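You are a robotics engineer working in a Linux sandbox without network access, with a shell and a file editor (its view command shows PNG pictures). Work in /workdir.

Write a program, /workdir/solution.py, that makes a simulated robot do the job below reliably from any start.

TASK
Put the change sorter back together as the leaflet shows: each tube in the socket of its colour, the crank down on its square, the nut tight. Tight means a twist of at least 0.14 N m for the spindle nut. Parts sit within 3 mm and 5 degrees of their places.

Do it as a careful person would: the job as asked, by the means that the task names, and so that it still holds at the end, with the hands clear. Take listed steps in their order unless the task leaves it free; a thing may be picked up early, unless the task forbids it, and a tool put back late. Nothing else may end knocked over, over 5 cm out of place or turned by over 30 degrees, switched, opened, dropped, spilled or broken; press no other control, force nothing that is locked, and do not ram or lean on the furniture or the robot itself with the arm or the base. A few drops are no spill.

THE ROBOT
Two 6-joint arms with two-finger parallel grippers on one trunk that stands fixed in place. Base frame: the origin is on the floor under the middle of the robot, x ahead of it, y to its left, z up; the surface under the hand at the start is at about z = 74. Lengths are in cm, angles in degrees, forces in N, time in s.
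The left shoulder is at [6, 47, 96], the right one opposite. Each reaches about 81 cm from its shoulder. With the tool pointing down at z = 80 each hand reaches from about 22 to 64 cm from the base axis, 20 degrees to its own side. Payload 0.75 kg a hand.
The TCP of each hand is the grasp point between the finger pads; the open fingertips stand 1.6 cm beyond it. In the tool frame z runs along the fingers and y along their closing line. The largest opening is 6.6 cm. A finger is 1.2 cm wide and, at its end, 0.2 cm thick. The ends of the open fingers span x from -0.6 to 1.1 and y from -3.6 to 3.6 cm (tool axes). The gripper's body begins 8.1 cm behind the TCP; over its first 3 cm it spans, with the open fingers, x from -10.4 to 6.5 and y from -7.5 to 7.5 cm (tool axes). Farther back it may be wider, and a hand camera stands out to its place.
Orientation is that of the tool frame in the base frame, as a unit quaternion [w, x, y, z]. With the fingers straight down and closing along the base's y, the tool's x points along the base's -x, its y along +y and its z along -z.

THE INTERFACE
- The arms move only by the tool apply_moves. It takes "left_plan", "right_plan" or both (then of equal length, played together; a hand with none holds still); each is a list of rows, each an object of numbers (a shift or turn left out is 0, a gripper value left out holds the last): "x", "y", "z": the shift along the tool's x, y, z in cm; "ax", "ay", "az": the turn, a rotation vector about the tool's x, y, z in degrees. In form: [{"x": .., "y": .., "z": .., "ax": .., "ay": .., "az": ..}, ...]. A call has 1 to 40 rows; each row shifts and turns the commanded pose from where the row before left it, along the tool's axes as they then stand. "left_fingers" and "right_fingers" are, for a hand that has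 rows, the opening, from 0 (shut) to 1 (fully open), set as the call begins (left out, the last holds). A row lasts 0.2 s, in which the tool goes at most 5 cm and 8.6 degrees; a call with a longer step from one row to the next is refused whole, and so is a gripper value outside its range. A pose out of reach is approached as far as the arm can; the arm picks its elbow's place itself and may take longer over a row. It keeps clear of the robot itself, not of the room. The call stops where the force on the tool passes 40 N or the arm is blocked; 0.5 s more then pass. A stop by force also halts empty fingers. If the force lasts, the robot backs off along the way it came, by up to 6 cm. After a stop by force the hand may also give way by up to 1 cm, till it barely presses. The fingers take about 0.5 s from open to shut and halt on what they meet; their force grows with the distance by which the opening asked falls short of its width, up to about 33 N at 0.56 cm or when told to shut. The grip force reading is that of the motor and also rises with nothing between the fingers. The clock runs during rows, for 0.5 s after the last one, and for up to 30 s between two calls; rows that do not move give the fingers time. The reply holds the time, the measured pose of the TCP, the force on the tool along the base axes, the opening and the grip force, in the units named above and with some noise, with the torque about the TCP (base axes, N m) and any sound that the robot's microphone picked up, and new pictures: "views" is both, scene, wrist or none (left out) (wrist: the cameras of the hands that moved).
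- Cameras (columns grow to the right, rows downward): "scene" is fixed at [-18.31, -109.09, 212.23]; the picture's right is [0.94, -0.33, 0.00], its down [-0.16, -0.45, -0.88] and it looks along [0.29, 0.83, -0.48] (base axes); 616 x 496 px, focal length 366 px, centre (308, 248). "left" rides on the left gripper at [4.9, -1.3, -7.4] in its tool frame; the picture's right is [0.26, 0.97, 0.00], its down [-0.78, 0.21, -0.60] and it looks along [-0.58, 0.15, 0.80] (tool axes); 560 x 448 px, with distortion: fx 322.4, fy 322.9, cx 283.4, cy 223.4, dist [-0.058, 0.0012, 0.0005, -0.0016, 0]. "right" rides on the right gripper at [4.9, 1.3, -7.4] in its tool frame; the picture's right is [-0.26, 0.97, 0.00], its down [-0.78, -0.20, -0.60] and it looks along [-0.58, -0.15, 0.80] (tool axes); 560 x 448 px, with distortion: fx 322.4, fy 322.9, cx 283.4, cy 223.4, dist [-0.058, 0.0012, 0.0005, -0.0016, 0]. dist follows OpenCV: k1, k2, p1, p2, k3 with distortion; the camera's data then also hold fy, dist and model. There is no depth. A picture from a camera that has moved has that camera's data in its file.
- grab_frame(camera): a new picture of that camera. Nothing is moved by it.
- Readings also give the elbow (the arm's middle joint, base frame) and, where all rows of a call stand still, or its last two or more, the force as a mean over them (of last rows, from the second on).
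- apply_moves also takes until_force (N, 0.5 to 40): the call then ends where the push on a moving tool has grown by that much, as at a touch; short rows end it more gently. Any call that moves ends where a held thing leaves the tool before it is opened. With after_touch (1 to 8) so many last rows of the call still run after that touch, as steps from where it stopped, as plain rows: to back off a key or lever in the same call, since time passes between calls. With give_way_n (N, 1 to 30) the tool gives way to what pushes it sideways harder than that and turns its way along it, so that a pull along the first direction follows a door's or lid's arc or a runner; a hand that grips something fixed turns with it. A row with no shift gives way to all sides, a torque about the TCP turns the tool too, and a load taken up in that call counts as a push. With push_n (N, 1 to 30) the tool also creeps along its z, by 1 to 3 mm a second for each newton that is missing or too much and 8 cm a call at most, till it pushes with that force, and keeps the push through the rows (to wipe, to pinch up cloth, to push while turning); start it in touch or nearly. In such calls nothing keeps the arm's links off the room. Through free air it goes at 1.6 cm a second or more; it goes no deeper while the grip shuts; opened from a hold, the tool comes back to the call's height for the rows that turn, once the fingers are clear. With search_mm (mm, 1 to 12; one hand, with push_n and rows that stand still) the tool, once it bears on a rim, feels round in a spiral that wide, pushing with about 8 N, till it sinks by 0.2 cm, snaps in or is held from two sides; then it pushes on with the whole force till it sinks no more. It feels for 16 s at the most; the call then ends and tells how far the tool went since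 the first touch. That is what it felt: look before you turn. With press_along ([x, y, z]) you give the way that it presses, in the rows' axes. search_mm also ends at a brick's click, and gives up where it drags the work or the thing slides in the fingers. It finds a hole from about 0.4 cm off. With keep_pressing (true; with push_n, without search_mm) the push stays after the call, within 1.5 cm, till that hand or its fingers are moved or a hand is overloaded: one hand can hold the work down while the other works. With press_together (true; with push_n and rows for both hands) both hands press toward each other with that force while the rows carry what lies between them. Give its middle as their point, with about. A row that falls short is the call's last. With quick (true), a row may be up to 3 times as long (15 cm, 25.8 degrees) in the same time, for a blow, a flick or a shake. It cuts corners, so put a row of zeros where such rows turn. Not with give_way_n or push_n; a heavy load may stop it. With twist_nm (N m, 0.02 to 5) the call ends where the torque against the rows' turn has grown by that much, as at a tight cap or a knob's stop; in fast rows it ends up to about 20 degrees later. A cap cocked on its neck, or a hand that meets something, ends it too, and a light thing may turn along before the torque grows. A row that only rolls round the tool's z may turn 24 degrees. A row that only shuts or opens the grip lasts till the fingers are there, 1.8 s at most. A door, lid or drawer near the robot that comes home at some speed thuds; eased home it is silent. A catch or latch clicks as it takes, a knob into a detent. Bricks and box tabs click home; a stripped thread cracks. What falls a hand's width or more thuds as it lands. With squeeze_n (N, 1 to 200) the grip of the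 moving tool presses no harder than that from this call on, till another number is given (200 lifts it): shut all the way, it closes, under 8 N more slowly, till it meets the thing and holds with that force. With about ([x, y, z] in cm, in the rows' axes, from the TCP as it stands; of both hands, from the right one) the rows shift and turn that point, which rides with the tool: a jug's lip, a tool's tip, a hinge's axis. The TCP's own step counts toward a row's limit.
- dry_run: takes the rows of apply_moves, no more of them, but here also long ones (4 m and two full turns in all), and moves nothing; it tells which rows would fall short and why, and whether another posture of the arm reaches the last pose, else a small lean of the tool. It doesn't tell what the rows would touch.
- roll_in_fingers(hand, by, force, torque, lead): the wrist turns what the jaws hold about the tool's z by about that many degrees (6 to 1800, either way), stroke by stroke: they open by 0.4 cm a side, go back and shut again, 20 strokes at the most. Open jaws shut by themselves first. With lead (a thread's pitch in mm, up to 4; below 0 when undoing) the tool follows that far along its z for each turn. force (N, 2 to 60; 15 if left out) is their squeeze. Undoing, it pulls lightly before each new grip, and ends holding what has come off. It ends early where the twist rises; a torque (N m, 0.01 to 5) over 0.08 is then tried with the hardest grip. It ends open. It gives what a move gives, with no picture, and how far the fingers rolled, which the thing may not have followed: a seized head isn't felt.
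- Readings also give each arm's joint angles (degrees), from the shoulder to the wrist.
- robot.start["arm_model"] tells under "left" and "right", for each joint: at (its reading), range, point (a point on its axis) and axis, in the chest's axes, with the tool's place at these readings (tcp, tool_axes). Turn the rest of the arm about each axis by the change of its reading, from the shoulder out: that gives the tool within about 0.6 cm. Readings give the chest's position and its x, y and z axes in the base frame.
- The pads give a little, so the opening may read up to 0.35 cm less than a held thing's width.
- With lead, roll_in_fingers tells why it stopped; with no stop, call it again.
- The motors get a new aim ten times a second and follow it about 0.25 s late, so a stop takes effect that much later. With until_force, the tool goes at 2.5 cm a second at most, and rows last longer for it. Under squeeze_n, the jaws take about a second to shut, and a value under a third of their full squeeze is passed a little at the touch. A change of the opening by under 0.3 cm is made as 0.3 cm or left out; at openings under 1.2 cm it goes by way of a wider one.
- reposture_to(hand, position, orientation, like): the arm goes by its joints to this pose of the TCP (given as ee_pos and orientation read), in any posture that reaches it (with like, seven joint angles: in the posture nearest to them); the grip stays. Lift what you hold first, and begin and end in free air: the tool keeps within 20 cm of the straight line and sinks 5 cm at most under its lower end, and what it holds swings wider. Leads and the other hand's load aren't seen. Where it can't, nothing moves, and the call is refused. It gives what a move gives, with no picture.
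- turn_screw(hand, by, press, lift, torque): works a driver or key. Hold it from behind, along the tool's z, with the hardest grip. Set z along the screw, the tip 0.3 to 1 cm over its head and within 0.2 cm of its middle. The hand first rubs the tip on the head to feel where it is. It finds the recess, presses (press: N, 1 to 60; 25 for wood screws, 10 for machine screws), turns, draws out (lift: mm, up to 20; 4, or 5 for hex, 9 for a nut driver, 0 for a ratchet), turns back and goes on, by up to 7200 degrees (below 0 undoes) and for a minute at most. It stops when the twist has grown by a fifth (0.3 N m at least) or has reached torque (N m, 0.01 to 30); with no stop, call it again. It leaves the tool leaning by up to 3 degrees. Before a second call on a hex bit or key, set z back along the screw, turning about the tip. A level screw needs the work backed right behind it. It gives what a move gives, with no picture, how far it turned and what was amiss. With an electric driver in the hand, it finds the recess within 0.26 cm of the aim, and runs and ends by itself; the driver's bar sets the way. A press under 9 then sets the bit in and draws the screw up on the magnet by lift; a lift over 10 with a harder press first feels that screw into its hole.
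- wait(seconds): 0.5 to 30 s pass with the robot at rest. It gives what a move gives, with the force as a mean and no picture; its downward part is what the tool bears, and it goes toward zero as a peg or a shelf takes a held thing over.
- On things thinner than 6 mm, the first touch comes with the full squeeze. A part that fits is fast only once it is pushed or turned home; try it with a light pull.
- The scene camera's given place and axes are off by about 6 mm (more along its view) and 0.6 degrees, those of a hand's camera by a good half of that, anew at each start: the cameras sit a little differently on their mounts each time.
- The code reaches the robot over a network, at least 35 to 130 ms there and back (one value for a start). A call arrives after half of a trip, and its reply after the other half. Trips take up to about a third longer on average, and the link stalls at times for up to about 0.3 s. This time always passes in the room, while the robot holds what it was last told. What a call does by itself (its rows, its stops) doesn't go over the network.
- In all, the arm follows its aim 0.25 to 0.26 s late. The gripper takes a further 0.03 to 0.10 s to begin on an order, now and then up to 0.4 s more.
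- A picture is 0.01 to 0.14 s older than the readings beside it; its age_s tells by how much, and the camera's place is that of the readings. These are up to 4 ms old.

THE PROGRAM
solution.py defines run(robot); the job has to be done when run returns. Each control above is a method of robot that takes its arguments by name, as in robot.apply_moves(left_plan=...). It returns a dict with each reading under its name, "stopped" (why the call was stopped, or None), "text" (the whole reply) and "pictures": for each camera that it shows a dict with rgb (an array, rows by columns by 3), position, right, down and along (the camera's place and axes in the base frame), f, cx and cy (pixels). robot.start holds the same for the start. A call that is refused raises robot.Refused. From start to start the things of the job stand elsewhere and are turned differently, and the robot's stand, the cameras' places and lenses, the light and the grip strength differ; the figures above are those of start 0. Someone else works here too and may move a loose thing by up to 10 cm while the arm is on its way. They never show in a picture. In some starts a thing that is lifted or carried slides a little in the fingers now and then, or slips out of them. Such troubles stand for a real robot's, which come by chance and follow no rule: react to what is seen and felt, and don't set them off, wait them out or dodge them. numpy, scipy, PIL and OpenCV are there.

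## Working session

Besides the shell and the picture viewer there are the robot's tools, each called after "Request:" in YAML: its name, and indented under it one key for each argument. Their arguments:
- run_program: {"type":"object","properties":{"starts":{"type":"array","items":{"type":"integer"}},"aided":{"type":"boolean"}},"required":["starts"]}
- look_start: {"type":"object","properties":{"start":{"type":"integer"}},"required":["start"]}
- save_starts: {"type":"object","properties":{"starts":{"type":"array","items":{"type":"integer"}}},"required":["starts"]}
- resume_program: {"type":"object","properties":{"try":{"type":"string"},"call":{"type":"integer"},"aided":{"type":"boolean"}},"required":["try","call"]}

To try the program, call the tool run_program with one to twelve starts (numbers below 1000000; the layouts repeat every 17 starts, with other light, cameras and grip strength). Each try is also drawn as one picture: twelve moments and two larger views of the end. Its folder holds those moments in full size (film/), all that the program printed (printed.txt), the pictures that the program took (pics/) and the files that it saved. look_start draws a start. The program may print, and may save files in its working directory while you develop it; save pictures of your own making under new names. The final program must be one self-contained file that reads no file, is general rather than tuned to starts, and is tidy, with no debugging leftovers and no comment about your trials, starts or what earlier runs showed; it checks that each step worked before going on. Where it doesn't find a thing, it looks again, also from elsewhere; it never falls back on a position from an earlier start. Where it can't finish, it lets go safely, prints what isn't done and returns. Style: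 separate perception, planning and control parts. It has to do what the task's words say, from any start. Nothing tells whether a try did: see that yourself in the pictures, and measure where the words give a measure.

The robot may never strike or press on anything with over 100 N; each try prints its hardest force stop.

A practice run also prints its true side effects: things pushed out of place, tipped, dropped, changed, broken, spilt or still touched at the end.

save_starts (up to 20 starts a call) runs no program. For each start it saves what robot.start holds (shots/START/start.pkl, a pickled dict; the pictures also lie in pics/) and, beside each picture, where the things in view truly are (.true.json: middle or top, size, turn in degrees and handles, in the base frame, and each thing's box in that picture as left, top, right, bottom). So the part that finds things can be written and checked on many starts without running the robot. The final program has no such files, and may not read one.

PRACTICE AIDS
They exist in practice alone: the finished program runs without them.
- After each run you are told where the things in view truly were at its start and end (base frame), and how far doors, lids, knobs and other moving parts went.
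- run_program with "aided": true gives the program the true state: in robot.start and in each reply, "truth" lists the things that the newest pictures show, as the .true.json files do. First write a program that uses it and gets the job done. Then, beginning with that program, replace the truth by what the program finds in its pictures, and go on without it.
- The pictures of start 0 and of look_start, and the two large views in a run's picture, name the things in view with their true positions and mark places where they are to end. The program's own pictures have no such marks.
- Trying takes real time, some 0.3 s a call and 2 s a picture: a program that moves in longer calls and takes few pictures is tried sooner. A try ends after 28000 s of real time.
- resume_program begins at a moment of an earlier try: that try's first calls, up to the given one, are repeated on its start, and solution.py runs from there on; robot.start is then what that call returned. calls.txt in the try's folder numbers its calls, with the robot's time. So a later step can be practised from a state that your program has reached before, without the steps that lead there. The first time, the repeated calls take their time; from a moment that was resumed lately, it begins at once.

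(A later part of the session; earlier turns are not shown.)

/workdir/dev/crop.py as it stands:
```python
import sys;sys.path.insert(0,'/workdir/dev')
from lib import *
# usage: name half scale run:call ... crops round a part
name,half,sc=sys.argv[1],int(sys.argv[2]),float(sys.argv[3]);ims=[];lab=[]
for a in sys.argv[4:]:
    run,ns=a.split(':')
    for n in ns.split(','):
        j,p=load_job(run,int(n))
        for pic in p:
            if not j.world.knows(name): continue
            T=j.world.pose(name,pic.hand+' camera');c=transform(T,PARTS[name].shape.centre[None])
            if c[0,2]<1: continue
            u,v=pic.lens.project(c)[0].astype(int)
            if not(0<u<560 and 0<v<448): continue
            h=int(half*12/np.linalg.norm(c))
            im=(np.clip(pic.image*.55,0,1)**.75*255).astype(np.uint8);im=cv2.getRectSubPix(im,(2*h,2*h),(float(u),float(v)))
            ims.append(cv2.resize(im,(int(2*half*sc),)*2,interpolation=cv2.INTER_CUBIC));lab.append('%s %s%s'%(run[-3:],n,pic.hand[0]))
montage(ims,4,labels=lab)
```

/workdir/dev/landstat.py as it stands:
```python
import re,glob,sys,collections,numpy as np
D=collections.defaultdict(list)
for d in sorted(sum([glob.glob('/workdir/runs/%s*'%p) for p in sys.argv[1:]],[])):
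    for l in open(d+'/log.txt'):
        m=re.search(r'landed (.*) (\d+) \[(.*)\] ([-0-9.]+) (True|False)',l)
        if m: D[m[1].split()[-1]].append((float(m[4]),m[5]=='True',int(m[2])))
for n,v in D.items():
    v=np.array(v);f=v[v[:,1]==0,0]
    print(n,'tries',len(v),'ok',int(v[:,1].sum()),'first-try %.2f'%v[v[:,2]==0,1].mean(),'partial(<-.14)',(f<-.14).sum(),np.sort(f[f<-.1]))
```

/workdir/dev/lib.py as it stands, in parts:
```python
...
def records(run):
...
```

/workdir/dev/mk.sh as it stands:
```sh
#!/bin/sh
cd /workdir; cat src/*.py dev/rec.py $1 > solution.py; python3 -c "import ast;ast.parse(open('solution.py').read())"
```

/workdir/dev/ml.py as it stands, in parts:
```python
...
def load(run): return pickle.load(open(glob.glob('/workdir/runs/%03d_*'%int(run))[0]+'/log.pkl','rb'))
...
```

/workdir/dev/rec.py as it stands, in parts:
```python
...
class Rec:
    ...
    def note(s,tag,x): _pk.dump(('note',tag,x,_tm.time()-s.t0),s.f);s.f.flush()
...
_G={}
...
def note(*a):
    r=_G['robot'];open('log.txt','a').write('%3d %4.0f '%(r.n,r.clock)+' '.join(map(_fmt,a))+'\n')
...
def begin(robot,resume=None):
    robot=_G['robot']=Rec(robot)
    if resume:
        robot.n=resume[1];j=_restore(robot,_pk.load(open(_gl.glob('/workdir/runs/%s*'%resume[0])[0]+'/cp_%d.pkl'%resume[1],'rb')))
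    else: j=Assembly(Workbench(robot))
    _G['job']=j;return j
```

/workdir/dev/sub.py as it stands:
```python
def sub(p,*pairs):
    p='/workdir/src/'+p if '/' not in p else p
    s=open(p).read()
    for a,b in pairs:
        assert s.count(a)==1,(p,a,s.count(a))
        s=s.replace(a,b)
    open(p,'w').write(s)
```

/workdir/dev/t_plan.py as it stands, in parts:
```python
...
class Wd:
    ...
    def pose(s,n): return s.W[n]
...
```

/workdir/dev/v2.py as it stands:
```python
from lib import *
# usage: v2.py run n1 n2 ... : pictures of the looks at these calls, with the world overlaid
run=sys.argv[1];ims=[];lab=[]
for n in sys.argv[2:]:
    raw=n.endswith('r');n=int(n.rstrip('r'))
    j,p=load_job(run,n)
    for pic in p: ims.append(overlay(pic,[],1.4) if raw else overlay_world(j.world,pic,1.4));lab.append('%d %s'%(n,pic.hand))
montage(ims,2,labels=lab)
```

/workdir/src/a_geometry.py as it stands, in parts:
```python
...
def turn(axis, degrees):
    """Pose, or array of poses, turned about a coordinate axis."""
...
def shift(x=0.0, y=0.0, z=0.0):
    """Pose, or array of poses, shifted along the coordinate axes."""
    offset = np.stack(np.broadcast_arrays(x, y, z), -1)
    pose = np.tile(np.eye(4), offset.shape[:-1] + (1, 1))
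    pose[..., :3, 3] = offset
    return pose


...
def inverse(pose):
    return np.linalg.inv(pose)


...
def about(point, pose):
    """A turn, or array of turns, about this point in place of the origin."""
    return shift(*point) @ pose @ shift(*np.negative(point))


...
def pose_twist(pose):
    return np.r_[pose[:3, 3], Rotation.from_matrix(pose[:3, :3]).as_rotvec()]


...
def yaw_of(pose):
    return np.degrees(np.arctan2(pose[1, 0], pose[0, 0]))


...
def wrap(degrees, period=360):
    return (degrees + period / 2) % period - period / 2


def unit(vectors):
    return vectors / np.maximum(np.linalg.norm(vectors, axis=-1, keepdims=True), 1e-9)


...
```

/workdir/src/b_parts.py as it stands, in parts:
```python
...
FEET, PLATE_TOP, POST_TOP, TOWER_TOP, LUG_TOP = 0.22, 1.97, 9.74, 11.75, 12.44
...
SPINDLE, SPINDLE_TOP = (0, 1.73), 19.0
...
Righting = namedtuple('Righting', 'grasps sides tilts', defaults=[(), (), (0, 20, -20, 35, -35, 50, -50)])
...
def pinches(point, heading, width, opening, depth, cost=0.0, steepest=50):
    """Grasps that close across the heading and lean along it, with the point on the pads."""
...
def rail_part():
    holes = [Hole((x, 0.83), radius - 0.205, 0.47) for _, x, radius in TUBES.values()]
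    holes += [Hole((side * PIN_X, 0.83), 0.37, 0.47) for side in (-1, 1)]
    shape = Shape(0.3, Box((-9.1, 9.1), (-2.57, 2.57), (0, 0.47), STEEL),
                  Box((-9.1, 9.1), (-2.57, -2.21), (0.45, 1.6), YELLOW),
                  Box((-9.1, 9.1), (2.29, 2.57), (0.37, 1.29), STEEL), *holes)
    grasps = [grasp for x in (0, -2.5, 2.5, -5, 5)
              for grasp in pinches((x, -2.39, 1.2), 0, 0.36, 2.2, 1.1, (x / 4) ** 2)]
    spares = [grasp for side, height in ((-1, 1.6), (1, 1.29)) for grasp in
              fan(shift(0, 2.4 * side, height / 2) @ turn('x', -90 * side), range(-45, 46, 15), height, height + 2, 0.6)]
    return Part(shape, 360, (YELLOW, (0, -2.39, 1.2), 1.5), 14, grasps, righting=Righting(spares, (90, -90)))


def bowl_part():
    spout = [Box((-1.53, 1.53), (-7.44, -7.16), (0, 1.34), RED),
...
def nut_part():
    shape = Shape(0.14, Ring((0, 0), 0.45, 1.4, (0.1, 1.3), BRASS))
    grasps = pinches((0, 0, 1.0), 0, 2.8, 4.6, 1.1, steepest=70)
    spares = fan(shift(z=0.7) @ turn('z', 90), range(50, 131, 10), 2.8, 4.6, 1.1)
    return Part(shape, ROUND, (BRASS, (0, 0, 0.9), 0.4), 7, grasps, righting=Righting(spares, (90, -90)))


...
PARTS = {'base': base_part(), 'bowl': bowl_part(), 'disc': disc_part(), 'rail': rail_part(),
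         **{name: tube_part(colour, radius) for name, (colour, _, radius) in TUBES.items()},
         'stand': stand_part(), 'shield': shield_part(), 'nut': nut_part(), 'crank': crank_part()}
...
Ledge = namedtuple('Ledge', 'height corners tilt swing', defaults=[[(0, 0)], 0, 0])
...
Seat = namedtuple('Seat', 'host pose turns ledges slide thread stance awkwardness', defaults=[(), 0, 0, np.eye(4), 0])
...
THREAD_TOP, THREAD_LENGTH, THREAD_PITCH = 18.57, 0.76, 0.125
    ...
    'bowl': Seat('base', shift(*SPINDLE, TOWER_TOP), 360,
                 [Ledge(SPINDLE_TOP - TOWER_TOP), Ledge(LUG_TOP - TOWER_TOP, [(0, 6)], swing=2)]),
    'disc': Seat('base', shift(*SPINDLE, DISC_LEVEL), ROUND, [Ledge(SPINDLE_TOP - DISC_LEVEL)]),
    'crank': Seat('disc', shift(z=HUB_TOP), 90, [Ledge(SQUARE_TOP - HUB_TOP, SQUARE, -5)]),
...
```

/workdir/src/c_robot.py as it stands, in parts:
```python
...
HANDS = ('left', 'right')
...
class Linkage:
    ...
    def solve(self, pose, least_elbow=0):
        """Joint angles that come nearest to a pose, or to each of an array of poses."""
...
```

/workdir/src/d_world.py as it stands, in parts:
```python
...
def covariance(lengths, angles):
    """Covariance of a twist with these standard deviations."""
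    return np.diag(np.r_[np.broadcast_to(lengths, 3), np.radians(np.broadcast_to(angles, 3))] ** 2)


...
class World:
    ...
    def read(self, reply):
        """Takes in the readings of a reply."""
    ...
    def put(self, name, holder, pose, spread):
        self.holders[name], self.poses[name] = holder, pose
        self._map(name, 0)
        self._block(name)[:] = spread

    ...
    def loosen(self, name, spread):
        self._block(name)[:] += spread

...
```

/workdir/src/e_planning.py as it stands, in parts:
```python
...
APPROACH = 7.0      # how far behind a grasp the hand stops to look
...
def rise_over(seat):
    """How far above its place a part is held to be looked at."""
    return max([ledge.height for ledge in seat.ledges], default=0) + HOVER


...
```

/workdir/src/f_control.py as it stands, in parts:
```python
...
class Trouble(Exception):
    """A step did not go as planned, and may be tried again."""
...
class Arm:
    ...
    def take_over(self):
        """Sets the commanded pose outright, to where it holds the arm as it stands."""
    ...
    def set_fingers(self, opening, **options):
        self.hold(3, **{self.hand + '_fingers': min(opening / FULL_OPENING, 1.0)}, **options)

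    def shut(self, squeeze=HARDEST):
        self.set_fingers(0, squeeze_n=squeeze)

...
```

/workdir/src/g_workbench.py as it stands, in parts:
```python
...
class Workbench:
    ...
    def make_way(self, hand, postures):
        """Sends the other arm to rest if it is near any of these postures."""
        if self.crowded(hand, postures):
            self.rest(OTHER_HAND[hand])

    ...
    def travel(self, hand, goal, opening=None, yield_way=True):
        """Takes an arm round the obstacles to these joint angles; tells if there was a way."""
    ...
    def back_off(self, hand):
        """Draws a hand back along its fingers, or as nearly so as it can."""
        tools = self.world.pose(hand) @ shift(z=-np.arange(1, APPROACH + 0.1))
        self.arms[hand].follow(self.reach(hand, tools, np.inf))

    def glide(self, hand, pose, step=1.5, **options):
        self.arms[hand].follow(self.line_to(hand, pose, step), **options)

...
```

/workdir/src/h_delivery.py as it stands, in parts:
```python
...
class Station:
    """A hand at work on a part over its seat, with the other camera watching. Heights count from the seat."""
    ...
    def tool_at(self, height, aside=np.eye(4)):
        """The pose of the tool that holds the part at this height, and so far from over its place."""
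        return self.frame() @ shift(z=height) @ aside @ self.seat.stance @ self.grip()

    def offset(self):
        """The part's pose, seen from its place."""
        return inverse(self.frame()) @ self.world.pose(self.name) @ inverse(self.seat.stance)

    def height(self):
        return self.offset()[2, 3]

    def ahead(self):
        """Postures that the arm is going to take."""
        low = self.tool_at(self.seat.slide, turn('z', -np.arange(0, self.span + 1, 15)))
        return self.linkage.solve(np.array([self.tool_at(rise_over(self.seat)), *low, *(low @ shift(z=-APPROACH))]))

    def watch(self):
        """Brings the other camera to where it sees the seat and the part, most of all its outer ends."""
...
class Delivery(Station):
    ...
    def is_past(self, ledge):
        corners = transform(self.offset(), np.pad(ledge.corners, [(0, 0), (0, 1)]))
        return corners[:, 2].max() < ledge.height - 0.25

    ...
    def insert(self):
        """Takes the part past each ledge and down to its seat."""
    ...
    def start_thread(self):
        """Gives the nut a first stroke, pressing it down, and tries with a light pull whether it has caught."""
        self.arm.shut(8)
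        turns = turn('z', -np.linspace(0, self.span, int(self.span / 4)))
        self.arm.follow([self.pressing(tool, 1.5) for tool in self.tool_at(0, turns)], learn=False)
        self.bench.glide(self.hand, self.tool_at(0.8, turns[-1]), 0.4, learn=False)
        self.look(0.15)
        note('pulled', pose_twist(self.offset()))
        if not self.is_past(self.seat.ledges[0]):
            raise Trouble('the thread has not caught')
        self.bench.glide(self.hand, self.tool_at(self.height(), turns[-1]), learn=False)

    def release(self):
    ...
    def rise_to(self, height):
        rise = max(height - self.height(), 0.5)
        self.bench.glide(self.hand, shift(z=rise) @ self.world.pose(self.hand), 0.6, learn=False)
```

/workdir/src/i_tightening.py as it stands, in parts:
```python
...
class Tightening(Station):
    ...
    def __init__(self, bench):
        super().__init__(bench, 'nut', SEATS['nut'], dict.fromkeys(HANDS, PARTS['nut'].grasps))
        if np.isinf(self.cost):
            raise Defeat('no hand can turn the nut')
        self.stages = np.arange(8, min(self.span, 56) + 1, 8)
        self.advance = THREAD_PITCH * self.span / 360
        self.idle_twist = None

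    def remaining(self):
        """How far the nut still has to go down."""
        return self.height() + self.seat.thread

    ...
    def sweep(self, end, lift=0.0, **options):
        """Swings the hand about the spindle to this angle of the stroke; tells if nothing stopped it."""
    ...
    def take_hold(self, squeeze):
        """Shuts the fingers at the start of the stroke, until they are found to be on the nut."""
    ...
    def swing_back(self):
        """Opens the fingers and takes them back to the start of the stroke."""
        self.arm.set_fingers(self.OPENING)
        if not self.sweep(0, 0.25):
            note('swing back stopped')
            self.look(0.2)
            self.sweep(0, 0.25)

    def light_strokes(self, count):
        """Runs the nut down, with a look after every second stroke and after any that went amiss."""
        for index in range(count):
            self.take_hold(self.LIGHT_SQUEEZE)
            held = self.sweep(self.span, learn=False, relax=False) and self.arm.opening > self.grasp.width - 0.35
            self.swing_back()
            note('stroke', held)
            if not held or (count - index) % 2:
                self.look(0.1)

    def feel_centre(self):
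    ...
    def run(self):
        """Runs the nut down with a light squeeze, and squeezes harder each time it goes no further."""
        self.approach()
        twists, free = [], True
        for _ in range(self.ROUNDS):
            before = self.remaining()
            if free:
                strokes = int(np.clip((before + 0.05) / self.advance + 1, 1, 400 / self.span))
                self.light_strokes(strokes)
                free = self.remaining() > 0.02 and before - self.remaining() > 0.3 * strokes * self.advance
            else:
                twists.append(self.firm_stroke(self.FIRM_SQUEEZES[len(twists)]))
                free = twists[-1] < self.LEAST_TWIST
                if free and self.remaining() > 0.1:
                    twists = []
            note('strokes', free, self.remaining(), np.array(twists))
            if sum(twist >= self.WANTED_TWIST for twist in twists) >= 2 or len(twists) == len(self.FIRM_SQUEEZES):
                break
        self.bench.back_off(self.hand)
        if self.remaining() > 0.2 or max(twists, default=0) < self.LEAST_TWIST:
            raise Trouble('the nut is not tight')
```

```bash
cd /workdir; cat dev/calls.py; python3 dev/calls.py 038_start325 432 455 | cut -c1-220; python3 dev/v2.py 038_start328 213 217
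```

```text
from lib import *
# usage: calls.py run lo hi
n=0;lo,hi=map(int,sys.argv[2:4])
for x in records(sys.argv[1]):
    if x[0] in('note','start'): continue
    n+=1
    if lo<=n<=hi:
        r=x[2];hs=[h for h in HANDS if h+'_plan' in x[1] or x[1].get('hand')==h]
        print(n,x[0][:6],'%.0f'%r['clock'],{k:v for k,v in x[1].items() if k.endswith('fingers') or k=='squeeze_n' or k=='views'},*['%s n%d %s F%s w%.2f q%s'%(h[0],len(x[1].get(h+'_plan',[])),r[h+'_ee_pos'],r[h+'_force'],r[h+'_gripper_width'],read_joints(h,r).round()) for h in hs[:1 if 'views' in x[1] else 2]],(r['stopped'] or '')[:60],[l for l in r['text'].split('\n') if 'sound' in l])
432 apply_ 977 {} r n3 [39.74, -5.65, 94.56] F[1.8, 0.9, 0.4] w4.24 q[  51.   35.   60.   -1.   81. -132.]  []
433 apply_ 979 {'right_fingers': 0.0, 'squeeze_n': 3} r n3 [39.68, -5.78, 94.56] F[-2.0, -1.7, 0.0] w2.73 q[  51.   35.   60.   -1.   81. -132.]  []
434 apply_ 985 {} r n25 [40.39, -5.72, 94.49] F[1.0, 1.3, 0.2] w2.72 q[50. 36. 59. -1. 82. 48.]  []
435 apply_ 986 {'right_fingers': 0.6363636363636365} r n3 [40.3, -5.83, 94.48] F[1.1, 0.7, -0.8] w4.21 q[50. 36. 59. -1. 82. 48.]  []
436 apply_ 992 {} r n27 [39.71, -5.57, 94.48] F[1.0, 1.3, -0.1] w4.21 q[  51.   35.   60.   -1.   81. -132.]  []
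437 apply_ 994 {} r n3 [39.67, -5.78, 94.52] F[-1.9, -3.7, -1.2] w4.21 q[  51.   35.   60.   -1.   82. -133.]  []
438 apply_ 996 {'right_fingers': 0.0, 'squeeze_n': 3} r n3 [39.79, -5.79, 94.48] F[1.2, 1.4, 0.7] w2.72 q[  51.   35.   60.   -1.   81. -132.]  []
439 apply_ 1002 {} r n26 [40.43, -5.72, 94.54] F[4.4, 5.6, 0.2] w2.72 q[50. 36. 58. -1. 82. 47.]  []
440 apply_ 1003 {'right_fingers': 0.6363636363636365} r n3 [40.33, -5.81, 94.45] F[4.7, 4.8, 0.0] w4.21 q[50. 36. 59. -1. 82. 47.]  []
441 apply_ 1009 {} r n27 [39.69, -5.61, 94.45] F[-0.6, -0.1, -1.9] w4.21 q[  51.   35.   60.   -0.   81. -132.]  []
442 apply_ 1010 {'views': 'wrist'} l n1 [26.42, 6.38, 94.68] F[-0.6, 0.1, -0.4] w6.59 q[-46.   9. 125. -93.  43.  51.]  []
443 apply_ 1011 {} r n3 [39.72, -5.65, 94.54] F[0.4, 0.0, 0.3] w4.21 q[  51.   35.   60.   -1.   81. -132.]  []
444 apply_ 1014 {'right_fingers': 0.0, 'squeeze_n': 3} r n3 [39.75, -5.78, 94.55] F[-1.3, -1.7, -0.5] w2.72 q[  51.   35.   60.   -1.   81. -132.]  []
445 apply_ 1019 {} r n26 [42.49, -6.25, 95.2] F[1.7, -2.8, -2.2] w0.74 q[49. 36. 57. -2. 80. 26.] stopped in row 23 (right hand): the held thing left the tool []
446 repost 1020 {} r n0 [42.2, -6.02, 95.62] F[-5.1, -5.7, -2.9] w0.00 q[49. 36. 57. -1. 81. 26.]  []
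447 apply_ 1021 {'right_fingers': 0.6363636363636365} r n3 [42.29, -5.97, 95.65] F[-1.9, -1.5, -0.7] w4.16 q[49. 36. 56. -1. 81. 26.]  []
448 apply_ 1027 {} r n25 [38.8, -5.66, 94.34] F[-8.9, -8.4, 4.6] w4.28 q[  52.   35.   60.   -0.   83. -132.]  []
449 apply_ 1028 {'views': 'wrist'} l n1 [26.42, 6.38, 94.68] F[0.6, 0.2, 0.3] w6.59 q[-46.   9. 125. -93.  43.  51.]  []
450 apply_ 1029 {} r n3 [39.2, -5.25, 94.84] F[-5.9, -3.7, -1.9] w4.14 q[  52.   35.   59.   -0.   82. -133.]  []
451 apply_ 1033 {'right_fingers': 0.0, 'squeeze_n': 3} r n3 [39.69, -5.31, 95.05] F[-1.8, -2.0, -0.1] w0.00 q[  51.   35.   59.   -1.   82. -133.]  []
452 apply_ 1034 {'right_fingers': 0.6363636363636365} r n3 [39.7, -5.31, 95.05] F[-1.8, -1.2, 0.5] w4.16 q[  51.   35.   59.   -1.   82. -133.]  []
453 apply_ 1036 {} r n5 [40.02, -5.5, 96.47] F[1.1, 1.9, 0.8] w4.16 q[  51.   35.   56.   -1.   84. -133.]  []
454 apply_ 1037 {'views': 'wrist'} l n1 [26.42, 6.38, 94.68] F[-0.9, -0.2, 0.6] w6.59 q[-46.   9. 125. -93.  43.  51.]  []
455 apply_ 1038 {} l n1 [26.42, 6.38, 94.68] F[-0.3, 0.2, 0.3] w6.59 q[-46.   9. 125. -93.  43.  51.]  []
```

View /workdir/v/a.png

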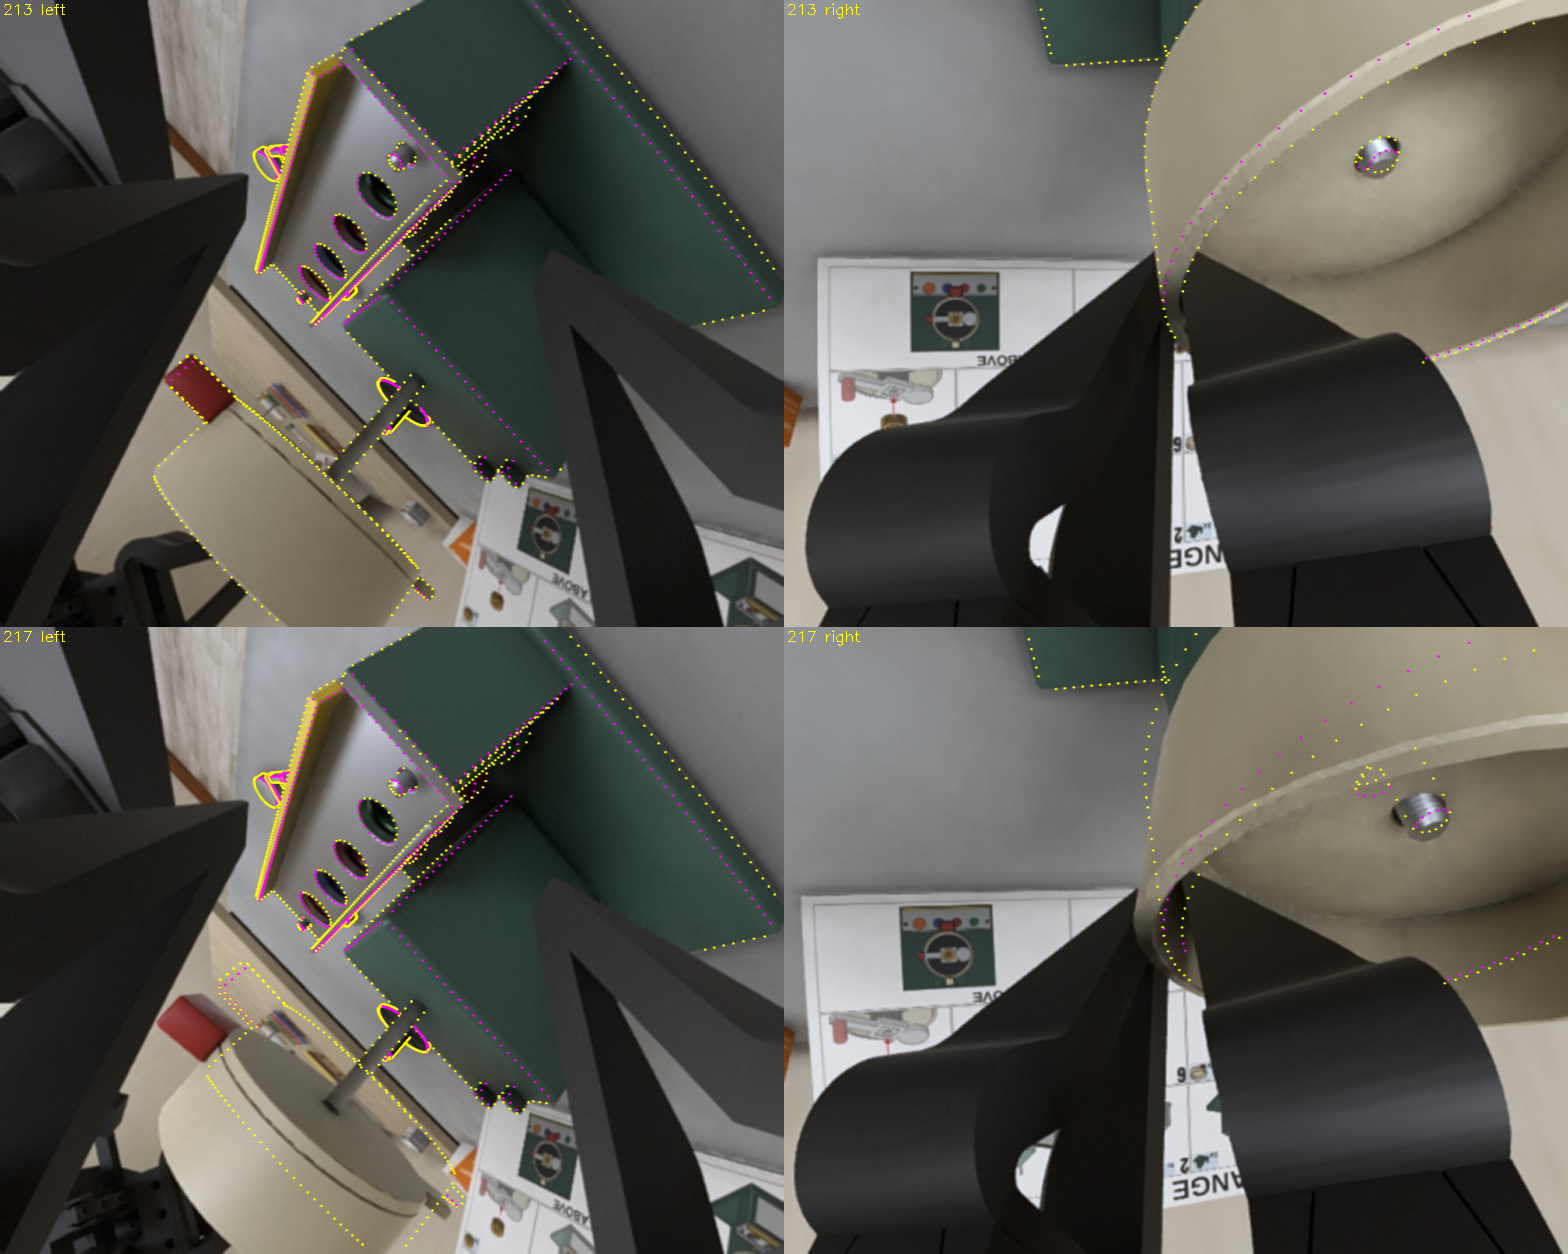

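```bash
cd /workdir; cat > /tmp/j.py <<'EOF'
import sys;sys.path.insert(0,'/workdir/dev')
from lib import *
import re
src=open('/workdir/dev/rec.py').read()
for d in sorted(glob.glob('/workdir/runs/03[578]*')):
    L=open(d+'/log.txt').read().split('\n');g=None
    for i,l in enumerate(L):
        if 'hover bowl' in l:
            S=pickle.load(open(d+'/cp_%d.pkl'%int(l.split()[0]),'rb'));g=unit(inverse(S['world']['poses']['bowl'])[:2,3])
        m=re.search(r'landed bowl \d+ \[(.*?)\|.*True',l)
        if m:
            v=np.array(m[1].split(),float)
            if v[2]>4:
                nx=[re.search(r'lower bowl \[(.*?)\|',x) for x in L[i+1:i+4]];nx=[np.array(x[1].split(),float) for x in nx if x]
                print(d[-12:],'g',g,'landed toward hand %.2f h %.2f'%(v[:2]@g,v[2]),' '.join('| %.2f h%.2f'%(x[:2]@g,x[2]) for x in nx),'JAM' if any('jams' in x for x in L[i+1:i+6]) else '')
EOF
python3 /tmp/j.py; cat > /tmp/k.py <<'EOF'
import sys;sys.path.insert(0,'/workdir/dev')
from lib import *
for run in sys.argv[1:]:
    out=[]
    for x in records(run):
        if x[0]=='note' and x[1]=='look':
            w=x[2]['state']['world'];H,P=w['holders'],w['poses']
            if H.get('disc')=='base' and 'base' in P:
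                s=[(h[0],round(s[-2],2) if 0 else '') for h,n,s in x[2]['log'] if n=='disc']
                out.append('%d:%.0f%s'%(x[2]['n'],yaw_of(P['base']@P['disc']),'(c%.0f)'%yaw_of(P['crank']) if H.get('crank')=='disc' else ''))
    print(run,' '.join(out[:42]),'...',out[-1])
EOF
python3 /tmp/k.py 038_start331 038_start333 038_start337 038_start326
```

```text
/035_start54 g [0.91 0.42] landed toward hand 0.11 h 6.29 | -0.03 h3.64 | -0.02 h1.60 
/035_start58 g [-0.22 -0.98] landed toward hand 0.03 h 6.32 | 0.05 h3.79 | -0.03 h1.56 
/035_start59 g [0.76 0.65] landed toward hand 0.03 h 6.13 | -0.02 h3.64 | -0.11 h1.66 
/035_start66 g [0.9  0.44] landed toward hand 0.15 h 6.80 | -0.07 h5.07 | 0.03 h2.34 
/035_start70 g [0.86 0.52] landed toward hand 0.10 h 6.64 | -0.06 h4.20 | 0.04 h1.97 
/035_start72 g [0.31 0.95] landed toward hand 0.07 h 6.53 | 0.05 h3.99 | 0.00 h1.44 
/035_start74 g [-0.47 -0.88] landed toward hand -0.04 h 6.17 | -0.02 h3.96 | -0.04 h1.55 
/035_start80 g [-0.96 -0.27] landed toward hand 0.12 h 6.69 | 0.04 h4.09 | 0.07 h1.53 
037_start307 g [-0.89 -0.46] landed toward hand 0.24 h 6.16 | 0.14 h3.35 | 0.12 h1.35 
037_start311 g [-0.51 -0.86] landed toward hand -0.02 h 6.39 | -0.03 h4.65 | -0.01 h2.05 
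037_start312 g [-0.48 -0.88] landed toward hand 0.01 h 6.06 | -0.06 h3.43 | -0.00 h1.43 
037_start314 g [0.74 0.67] landed toward hand -0.05 h 6.33 | -0.03 h3.89 | -0.06 h1.53 
037_start315 g [ 0.95 -0.3 ] landed toward hand 0.20 h 6.93 | 0.13 h6.75 JAM
037_start315 g [ 0.94 -0.33] landed toward hand 0.01 h 6.91 | -0.10 h6.77 JAM
037_start315 g [ 0.95 -0.31] landed toward hand -0.10 h 6.12 | 0.02 h3.80 | -0.00 h1.74 
037_start316 g [-0.23 -0.97] landed toward hand 0.05 h 6.23 | 0.03 h3.65 | -0.08 h1.63 
037_start317 g [0.98 0.19] landed toward hand 0.05 h 6.17 | 0.08 h3.07 
037_start318 g [-0.96 -0.27] landed toward hand -0.18 h 6.35 | -0.21 h3.51 | -0.12 h1.43 
037_start319 g [0.89 0.46] landed toward hand 0.14 h 6.53 | 0.13 h3.80 | 0.16 h1.19 
037_start320 g [-0.44 -0.9 ] landed toward hand 0.13 h 6.77 | 0.08 h4.42 | 0.05 h2.42 
037_start320 g [-0.38 -0.93] landed toward hand -0.01 h 6.88 | -0.10 h6.79 JAM
037_start320 g [-0.39 -0.92] landed toward hand 0.13 h 6.71 | 0.11 h5.12 | 0.09 h3.25 | 0.05 h2.02 
037_start321 g [0.86 0.5 ] landed toward hand 0.22 h 6.22 | 0.19 h3.61 | 0.08 h1.41 
038_start324 g [-0.89 -0.46] landed toward hand -0.04 h 6.56 | -0.18 h6.30 JAM
038_start324 g [-0.88 -0.47] landed toward hand 0.10 h 6.59 | -0.00 h4.21 | -0.12 h2.06 
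038_start325 g [0.85 0.52] landed toward hand 0.04 h 6.39 | -0.01 h3.78 | 0.00 h1.65 
038_start326 g [0.88 0.48] landed toward hand 0.09 h 6.15 | -0.01 h3.41 | 0.04 h1.84 
038_start327 g [0.27 0.96] landed toward hand 0.11 h 6.49 | 0.02 h4.41 | -0.04 h2.24 
038_start328 g [0.97 0.24] landed toward hand 0.11 h 6.42 | 0.26 h5.15 | 0.37 h4.77 | 0.39 h4.62 JAM
038_start328 g [0.97 0.24] landed toward hand 0.16 h 6.34 | 0.26 h5.21 | 0.36 h4.92 JAM
038_start328 g [0.97 0.25] landed toward hand 0.17 h 6.39 | 0.30 h5.42 | 0.32 h5.19 JAM
038_start328 g [0.96 0.27] landed toward hand 0.24 h 6.48 | 0.15 h4.01 | 0.01 h1.94 
038_start329 g [-0.46 -0.89] landed toward hand 0.12 h 6.92 | -0.01 h4.81 | 0.07 h2.67 
038_start330 g [-0.21 -0.98] landed toward hand 0.02 h 6.29 | -0.05 h3.81 | 0.02 h1.52 
038_start331 g [0.74 0.67] landed toward hand 0.16 h 6.14 | 0.06 h3.48 | 0.03 h1.36 
038_start332 g [ 0.96 -0.3 ] landed toward hand 0.15 h 6.75 | 0.07 h6.59 JAM
038_start332 g [ 0.96 -0.3 ] landed toward hand 0.09 h 6.54 | 0.01 h4.07 | 0.01 h1.87 
038_start333 g [-0.21 -0.98] landed toward hand 0.01 h 6.52 | 0.00 h3.76 | -0.02 h1.51 
038_start335 g [-0.96 -0.27] landed toward hand 0.12 h 6.49 | 0.08 h4.16 | 0.03 h1.76 
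038_start337 g [-0.47 -0.88] landed toward hand 0.01 h 6.37 | 0.01 h6.03 | -0.12 h4.01 | -0.04 h1.91 
038_start331 231:38 233:38 235:38 240:38 243:38 245:38 249:38 251:38 255:38 257:38 261:38 263:38 267:38 269:38 273:38 275:38 279:38 281:38 285:38 287:38 291:38 293:38 298:38 300:38 304:38 306:38 310:38 312:38 316:38 318:38 321:38 323:38 326:38 328:38 331:38 333:38 337:38 341:38(c-180) 344:38(c-180) 346:38(c-180) 351:38(c-180) 354:38(c-180) ... 590:38(c-180)
038_start333 223:-131 225:-131 227:-131 232:-131 234:-131 236:-131 240:-131 242:-131 246:-131 248:-131 251:-131 253:-131 257:-131 259:-131 263:-131 265:-131 268:-131 270:-131 273:-131 275:-131 279:-131 281:-131 287:-131 289:-131 292:-131 294:-131 297:-131 301:-131(c0) 303:-131(c0) 305:-131(c0) 311:-131(c0) 314:-131(c0) 316:-131(c0) 319:-131(c0) 324:-131(c0) 328:-131(c0) 332:-131(c0) 334:-131(c0) 341:-131(c0) 351:-131(c0) 360:-131(c0) 366:-131(c0) ... 511:-124(c1)
038_start337 218:146 220:146 222:146 228:146 230:146 232:146 236:146 238:145 241:145 243:145 247:145 249:145 253:145 255:145 259:146 261:145 265:145 267:146 271:146 273:146 276:146 280:146(c90) 282:146(c90) 284:146(c90) 290:146(c90) 293:146(c90) 295:146(c90) 298:146(c90) 306:146(c90) 308:146(c90) 310:146(c90) 320:146(c90) 331:146(c90) 340:146(c90) 349:146(c90) 358:146(c90) 369:146(c90) 379:146(c90) 389:146(c90) 400:146(c90) 409:146(c90) 419:146(c90) ... 521:147(c90)
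038_start326 214:-35 217:-35 219:-35 225:-35 228:-35 230:-35 234:-35 236:-35 239:-35 241:-35 245:-35 249:-35(c1) 251:-35(c1) 253:-35(c1) 258:-35(c1) 260:-35(c1) 262:-35(c1) 266:-35(c1) 269:-35(c1) 271:-35(c1) 277:-35(c1) 280:-35(c1) 282:-35(c1) 286:-35(c1) 288:-35(c1) 291:-35(c1) 293:-35(c0) 297:-35(c0) 299:-35(c0) 303:-35(c0) 308:-34(c0) 312:-34(c0) 315:-34(c0) 317:-34(c0) 328:-34(c0) 337:-34(c0) 346:-34(c0) 355:-34(c0) 364:-34(c0) 373:-34(c-0) 382:-34(c-0) 391:-34(c-0) ... 453:-35(c-0)
```

```bash
cd /workdir; cat > /tmp/k.py <<'EOF'
import sys;sys.path.insert(0,'/workdir/dev')
from lib import *
for run in sorted(sum([glob.glob('/workdir/runs/%s*'%p) for p in sys.argv[1:]],[])):
    out=[];last=None
    for x in records(run):
        if x[0]=='note' and x[1]=='look':
            w=x[2]['state']['world'];H,P=w['holders'],w['poses']
            if H.get('disc')=='base' and H.get('crank')=='disc':
                y=yaw_of(P['disc']@P['crank'])
                if last is None or abs(wrap(y-last))>1.5: out.append('%d:%.1f'%(x[2]['n'],y));last=y
    st=[l.strip() for l in open(run+'/log.txt') if 'station nut' in l][-1:]
    print(run[-12:],' '.join(out),'end %.1f'%y if out else '',st,flush=True)
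EOF
python3 /tmp/k.py 035 037 038
```

```text
/035_start54 305:90.0 450:92.2 469:94.1 end 95.0 ['352  806 station nut base left 13.51 100']
/035_start56   []
/035_start58 252:165.0 end 165.2 ['281  627 station nut base left 12.49 110']
/035_start59 265:-29.4 489:-31.3 525:-33.3 574:-35.3 end -36.0 ['306  652 station nut base right 17.38 70']
/035_start61   []
/035_start66 271:60.4 444:62.0 end 62.1 ['317  713 station nut base left 13.31 105']
/035_start68   []
/035_start70 252:44.6 492:42.8 end 42.9 ['490 1216 station nut base right 8.94 180']
/035_start72 256:-120.2 end -120.2 ['285  634 station nut base right 12.38 105']
/035_start74 245:-75.4 632:-90.0 645:-87.7 689:-85.8 end -85.1 ['630 1388 station nut base left 27.32 50']
/035_start80 295:-136.0 end -136.1 ['336  730 station nut base left 13.45 105']
/035_start81   []
037_start307 362:-88.7 end -89.1 ['392  964 station nut base left 14.70 85']
037_start311 327:-14.1 443:-11.6 462:-9.9 491:-8.4 end -8.0 ['356  850 station nut base right 13.53 95']
037_start312 257:-76.3 409:-80.5 479:-75.9 518:-78.1 end -77.4 ['291  699 station nut base left 26.75 65']
037_start313   []
037_start314 257:-29.9 end -29.9 ['287  641 station nut base right 17.11 70']
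037_start315 289:134.1 end 133.8 ['317  755 station nut base left 12.98 100']
037_start316 238:-59.8 446:-56.5 end -56.5 ['266  650 station nut base left 16.42 80']
037_start317 272:120.8 453:122.5 end 122.3 ['319  751 station nut base left 14.71 85']
037_start318   []
037_start319 300:178.7 end 178.8 ['362  962 station nut base left 11.38 115']
037_start320 315:-13.8 end -13.9 ['342  755 station nut base right 16.95 90']
037_start321 286:60.7 end 60.6 ['330  762 station nut base left 13.01 100']
038_start324 397:-119.4 end -118.8 ['495 1178 station nut base left 15.24 75']
038_start325 349:45.6 end 45.0 ['461 1056 station nut base right 8.06 180']
038_start326 249:61.3 end 61.6 ['312  749 station nut base left 13.16 100']
038_start327 244:-134.9 396:-136.7 end -135.4 ['271  656 station nut base right 12.88 105']
038_start328 352:-30.1 521:-24.2 537:-30.1 end -29.9 ['382  832 station nut base right 12.43 110']
038_start329 243:-59.7 398:-58.1 497:-56.4 606:-58.3 end -57.4 ['275  631 station nut base left 23.12 50']
038_start330 256:150.1 end 149.8 ['284  660 station nut base left 12.16 110']
038_start331 341:-29.3 end -28.9 ['368  778 station nut base right 17.34 70']
038_start332 273:106.0 603:108.0 623:111.0 676:112.9 733:110.8 753:115.0 785:116.7 790:119.0 818:121.3 850:128.6 end 128.6 ['723 1632 station nut base left 13.41 100']
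038_start333 301:-44.2 472:-42.0 481:-37.8 end -37.0 ['328  726 station nut base left 16.41 80']
038_start335 306:-106.7 end -106.4 ['339  777 station nut base left 13.26 105']
038_start337 280:-29.6 end -28.9 ['306  687 station nut base right 19.42 65']
```

```bash
cd /workdir
cat > dev/e23.py <<'EOF'
# dev: measures the crank's play with the truth
KNOB=[g for h in range(0,180,15) for g in pinches((5.64,0,2.5),h,1.38,3.4,1.1,steepest=60)]
def run(robot):
    try:
        j=begin(robot,('038_start333',506));b=j.bench;w=b.world;b.vision.searches={}
        for a in b.arms.values(): a.take_over()
        b.arms['left'].set_fingers(4.2);b.back_off('left')
        st=Station(b,'crank',Seat('base',w.pose('crank','base'),360,[Ledge(0)]),dict.fromkeys(HANDS,KNOB))
        def look():
            w.loosen('disc',covariance(0,(0,0,5)));st.look(0.1)
            t={x['name']:x['yaw'] for x in _G['robot'].last.get('truth',[])}
            note('yaw',yaw_of(st.offset()),yaw_of(w.pose('crank')),t.get('hand crank'),t.get('pocket disc'),st.arm.opening,_G['robot'].last[st.hand+'_force'])
        b.make_way(st.hand,st.ahead())
        b.travel(st.hand,st.linkage.solve(st.tool_at(0)@shift(z=-APPROACH)),3.4);st.watch();look()
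        b.glide(st.hand,st.tool_at(0)@shift(z=-2.5));look();b.glide(st.hand,st.tool_at(0),0.8,learn=False)
        st.arm.shut(6);look()
        for a in (3,6,9,12,15,18,13,8,5,2,-1,-4,-7,-10,-13,-16,-11,-6,-3,0,3,6,9):
            b.glide(st.hand,st.tool_at(0,turn('z',a)),0.5,learn=False);note('asked',a);look()
        st.arm.set_fingers(3.4);b.back_off(st.hand);look()
    except Exception: note(_tb.format_exc())
EOF
ls runs/038_start333/cp*; tail -12 runs/038_start333/log.txt; python3 dev/calls.py 038_start333 500 515 | cut -c1-150
```

```text
runs/038_start333/cp_104.pkl
runs/038_start333/cp_112.pkl
runs/038_start333/cp_127.pkl
runs/038_start333/cp_139.pkl
runs/038_start333/cp_153.pkl
runs/038_start333/cp_161.pkl
runs/038_start333/cp_17.pkl
runs/038_start333/cp_176.pkl
runs/038_start333/cp_191.pkl
runs/038_start333/cp_206.pkl
runs/038_start333/cp_223.pkl
runs/038_start333/cp_236.pkl
runs/038_start333/cp_289.pkl
runs/038_start333/cp_301.pkl
runs/038_start333/cp_316.pkl
runs/038_start333/cp_32.pkl
runs/038_start333/cp_40.pkl
runs/038_start333/cp_507.pkl
runs/038_start333/cp_56.pkl
runs/038_start333/cp_64.pkl
runs/038_start333/cp_80.pkl
runs/038_start333/cp_88.pkl
476 1132 stroke True
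480 1144 stroke True
481 1145 strokes False 0.02 []
488 1154 twists [0.06 0.05 0.05 0.08 0.03 0.01 0.04] 0.00
491 1160 centre -0.02
498 1168 twists [0.14 0.19 0.2  0.17 0.09 0.05 0.25] 0.05
501 1174 strokes False 0.01 [0.25]
502 1176 centre 0.01
503 1178 twists [0.24] 0.05
506 1181 strokes False 0.01 [0.25 0.24]
507 1184 CHECKPOINT done nut
515 1206 UNDONE []
500 apply_ 1173 {} l n13 [51.57, -0.31, 93.85] F[4.6, -5.4, 0.9] w4.18 q[-54.  47.  48.  32.  59. -57.]  []
501 apply_ 1174 {'views': 'wrist'} l n1 [51.56, -0.3, 93.85] F[3.0, -4.3, 0.4] w4.18 q[-54.  47.  48.  32.  59. -57.]  []
502 apply_ 1176 {'left_fingers': 0.0, 'squeeze_n': 20} l n3 [51.52, -0.26, 93.78] F[3.5, -3.1, 0.1] w2.66 q[-54.  47.  48.  32.  59. -57.]  []
503 apply_ 1178 {} l n3 [51.48, -0.15, 93.86] F[7.8, -10.7, -0.2] w2.70 q[-53.  44.  55.  29.  51. -50.]  []
504 apply_ 1179 {'left_fingers': 0.6363636363636365} l n3 [51.45, -0.12, 93.79] F[5.5, -6.2, -0.4] w4.21 q[-53.  44.  55.  29.  51. -50.]  []
505 apply_ 1180 {} l n4 [51.44, -0.13, 93.93] F[-4.3, 6.3, -1.2] w4.21 q[-54.  47.  48.  32.  59. -57.]  []
506 apply_ 1181 {'views': 'wrist'} l n1 [51.44, -0.14, 93.95] F[-4.2, 6.1, -1.5] w4.21 q[-54.  47.  48.  32.  59. -57.]  []
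507 apply_ 1184 {} l n9 [47.02, 0.42, 98.89] F[1.0, -2.3, 0.1] w4.21 q[-58.  38.  56.  33.  63. -59.]  []
508 apply_ 1188 {'left_fingers': 1.0} l n12 [43.72, 10.03, 92.74] F[1.6, -1.3, -0.9] w6.59 q[-36.  31.  74. -25.  69. -29.]  []
509 apply_ 1189 {'views': 'wrist'} l n1 [43.72, 10.03, 92.74] F[0.3, 0.7, -0.9] w6.59 q[-36.  31.  74. -25.  69. -29.]  []
510 apply_ 1192 {'right_fingers': 1.0} r n8 [56.92, -7.71, 96.47] F[-6.7, -3.5, -1.8] w6.59 q[ 30.  46.  44.  29.  67. 158.]  []
511 apply_ 1193 {'views': 'wrist'} r n1 [56.93, -7.71, 96.49] F[-6.4, -2.8, -1.6] w6.59 q[ 30.  46.  44.  29.  67. 158.]  []
512 apply_ 1194 {} l n1 [43.72, 10.03, 92.76] F[0.2, -1.0, -0.6] w6.59 q[-36.  31.  74. -25.  69. -29.]  []
513 apply_ 1195 {} r n1 [56.94, -7.7, 96.52] F[-4.5, -3.4, -1.3] w6.59 q[ 30.  46.  44.  29.  67. 158.]  []
514 apply_ 1200 {} l n18 [24.54, 47.53, 107.88] F[-0.5, -1.4, 0.1] w6.59 q[  3. -34. 117.  -2.  95.   5.]  []
515 apply_ 1206 {} r n25 [23.79, -47.54, 108.12] F[-0.2, 0.6, -0.2] w6.59 q[ -3. -34. 117.   1.  97.  -4.]  []
```

```bash
cd /workdir; cp -r src src_old6; cat > /tmp/ed.py <<'EOF'
import sys;sys.path.insert(0,'/workdir/dev')
from sub import sub
sub('/workdir/src/b_parts.py',
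("range(50, 131, 10), 2.8, 4.6, 1.1)","range(50, 181, 10), 2.8, 4.6, 1.1)"),
("grasps, righting=Righting(spares, (90, -90)))\n\n\n# Those","grasps, righting=Righting(spares, (90, -90, 180)))\n\n\n# Those"),
("""                 [Ledge(SPINDLE_TOP - TOWER_TOP), Ledge(LUG_TOP - TOWER_TOP, [(0, 6)], swing=2)]),
""","""                 [Ledge(SPINDLE_TOP - TOWER_TOP), Ledge(THREAD_TOP - TOWER_TOP),
                  Ledge(LUG_TOP - TOWER_TOP, [(0, 6)], swing=2)]),
"""))
sub('/workdir/src/h_delivery.py',
("""        self.bench.glide(self.hand, self.tool_at(0.8, turns[-1]), 0.4, learn=False)
        self.look(0.15)
        note('pulled', pose_twist(self.offset()))
        if not self.is_past(self.seat.ledges[0]):
            raise Trouble('the thread has not caught')
        self.bench.glide(self.hand, self.tool_at(self.height(), turns[-1]), learn=False)
""","""        sunk = self.height() < -0.35
        self.bench.glide(self.hand, self.tool_at(0.8, turns[-1]), 0.4, learn=False)
        self.look(0.15)
        note('pulled', pose_twist(self.offset()), sunk)
        if self.is_past(self.seat.ledges[0]):
            return self.bench.glide(self.hand, self.tool_at(self.height(), turns[-1]), learn=False)
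        if sunk:        # the nut slides over the thread only when it is upside down
            self.rise_to(rise_over(self.seat))
            over = about(PARTS[self.name].shape.centre, turn('x', 180))
            self.world.put(self.name, self.hand, self.world.pose(self.name, self.hand) @ over, covariance(0.1, 2))
        raise Trouble('the thread has not caught')
"""))
sub('/workdir/src/i_tightening.py',
("""        self.advance = THREAD_PITCH * self.span / 360
""",""),
("""    def light_strokes(self, count):
        \"\"\"Runs the nut down, with a look after every second stroke and after any that went amiss.\"\"\"
        for index in range(count):
            self.take_hold(self.LIGHT_SQUEEZE)
            held = self.sweep(self.span, learn=False, relax=False) and self.arm.opening > self.grasp.width - 0.35
            self.swing_back()
            note('stroke', held)
            if not held or (count - index) % 2:
                self.look(0.1)
""","""    def run_down(self):
        \"\"\"Gives the nut up to a turn with a light squeeze; tells if it is still free to go on.

        Near the end the strokes are short, since pads that slip far on a stopped nut roll off it.
        \"\"\"
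        before = self.remaining()
        span, wanted = (self.span, before - 0.07) if before > 0.14 else (min(self.span, 70), before + 0.08)
        advance = THREAD_PITCH * span / 360
        count = int(np.clip(wanted / advance, 2, 400 / span))
        for index in range(count):
            self.take_hold(self.LIGHT_SQUEEZE)
            held = self.sweep(span, learn=False, relax=False) and self.arm.opening > self.grasp.width - 0.35
            self.swing_back()
            note('stroke', held)
            if not held or (count - index) % 2:
                self.look(0.1)
        return self.remaining() > 0.02 and before - self.remaining() > 0.3 * count * advance
"""),
("""            before = self.remaining()
            if free:
                strokes = int(np.clip((before + 0.05) / self.advance + 1, 1, 400 / self.span))
                self.light_strokes(strokes)
                free = self.remaining() > 0.02 and before - self.remaining() > 0.3 * strokes * self.advance
""","""            if free:
                free = self.run_down()
"""))
EOF
python3 /tmp/ed.py; sed -i "s/('038_start333',506)/('038_start333',507)/; s/b.arms\['left'\].set_fingers(4.2);b.back_off('left')/pass/" dev/e23.py; sh dev/mk.sh dev/e23.py; grep -n "^def about" -A5 src/a_geometry.py; sed -n 505,510p runs/038_start333/calls.txt | cut -c1-100
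```

```text
49:def about(point, pose):
50-    """A turn, or array of turns, about this point in place of the origin."""
51-    return shift(*point) @ pose @ shift(*np.negative(point))
52-
53-
54-def twist_pose(twist):
505 1180.3 s apply_moves
506 1181.1 s apply_moves
507 1184.0 s apply_moves
508 1188.1 s apply_moves
509 1188.9 s apply_moves
510 1192.5 s apply_moves
```

Request:
resume_program:
  try: "038_start333"
  call: 507
  aided: true

```text
start 333: the program ran to its end; ended at 1289 s after 60 calls; force stops 0; side effects: none; picture: runs/039_start333/film.png
truly, at the start (base frame, cm): change sorter base middle [50.5, -0.3, 83.5], turned -86.0 degrees; dime tube middle [35.7, 6.1, 77.7], turned 157.0 degrees; penny tube middle [40.9, -16.4, 77.7], turned 82.0 degrees; nickel tube middle [37.0, 10.9, 77.7], turned 72.0 degrees; quarter tube middle [35.5, 22.6, 77.7], turned 106.0 degrees; front shield middle [54.2, 21.3, 78.2], turned -84.0 degrees; coin rail middle [44.7, 22.3, 74.8], turned 84.0 degrees; hopper bowl middle [53.0, -21.0, 75.9], turned -76.0 degrees; pocket disc middle [56.4, -36.2, 76.7], turned -63.0 degrees; hand crank middle [39.8, -37.4, 75.6], turned 79.0 degrees; spindle nut middle [33.4, -12.3, 74.7], turned -180.0 degrees; shield stand middle [54.4, 21.3, 75.1], turned -84.0 degrees
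truly, at the end (base frame, cm): change sorter base middle [50.5, -0.3, 83.5], turned -87.0 degrees; dime tube middle [44.8, 5.0, 79.7], turned 132.0 degrees; penny tube middle [45.1, 1.4, 79.7], turned 113.0 degrees; nickel tube middle [45.3, -2.3, 79.7], turned 11.0 degrees; coin rail middle [44.4, -0.6, 84.6], turned -87.0 degrees; hopper bowl middle [51.7, -0.2, 87.7], turned -87.0 degrees; pocket disc middle [52.2, -0.1, 89.0], turned 62.0 degrees; hand crank middle [51.9, -0.9, 92.5], turned -114.0 degrees; spindle nut middle [52.2, -0.2, 92.5], turned -51.0 degrees; shield stand middle [54.3, 21.4, 75.1], turned -84.0 degrees; leaflet middle [76.1, -20.3, 87.3], turned -85.0 degrees
```

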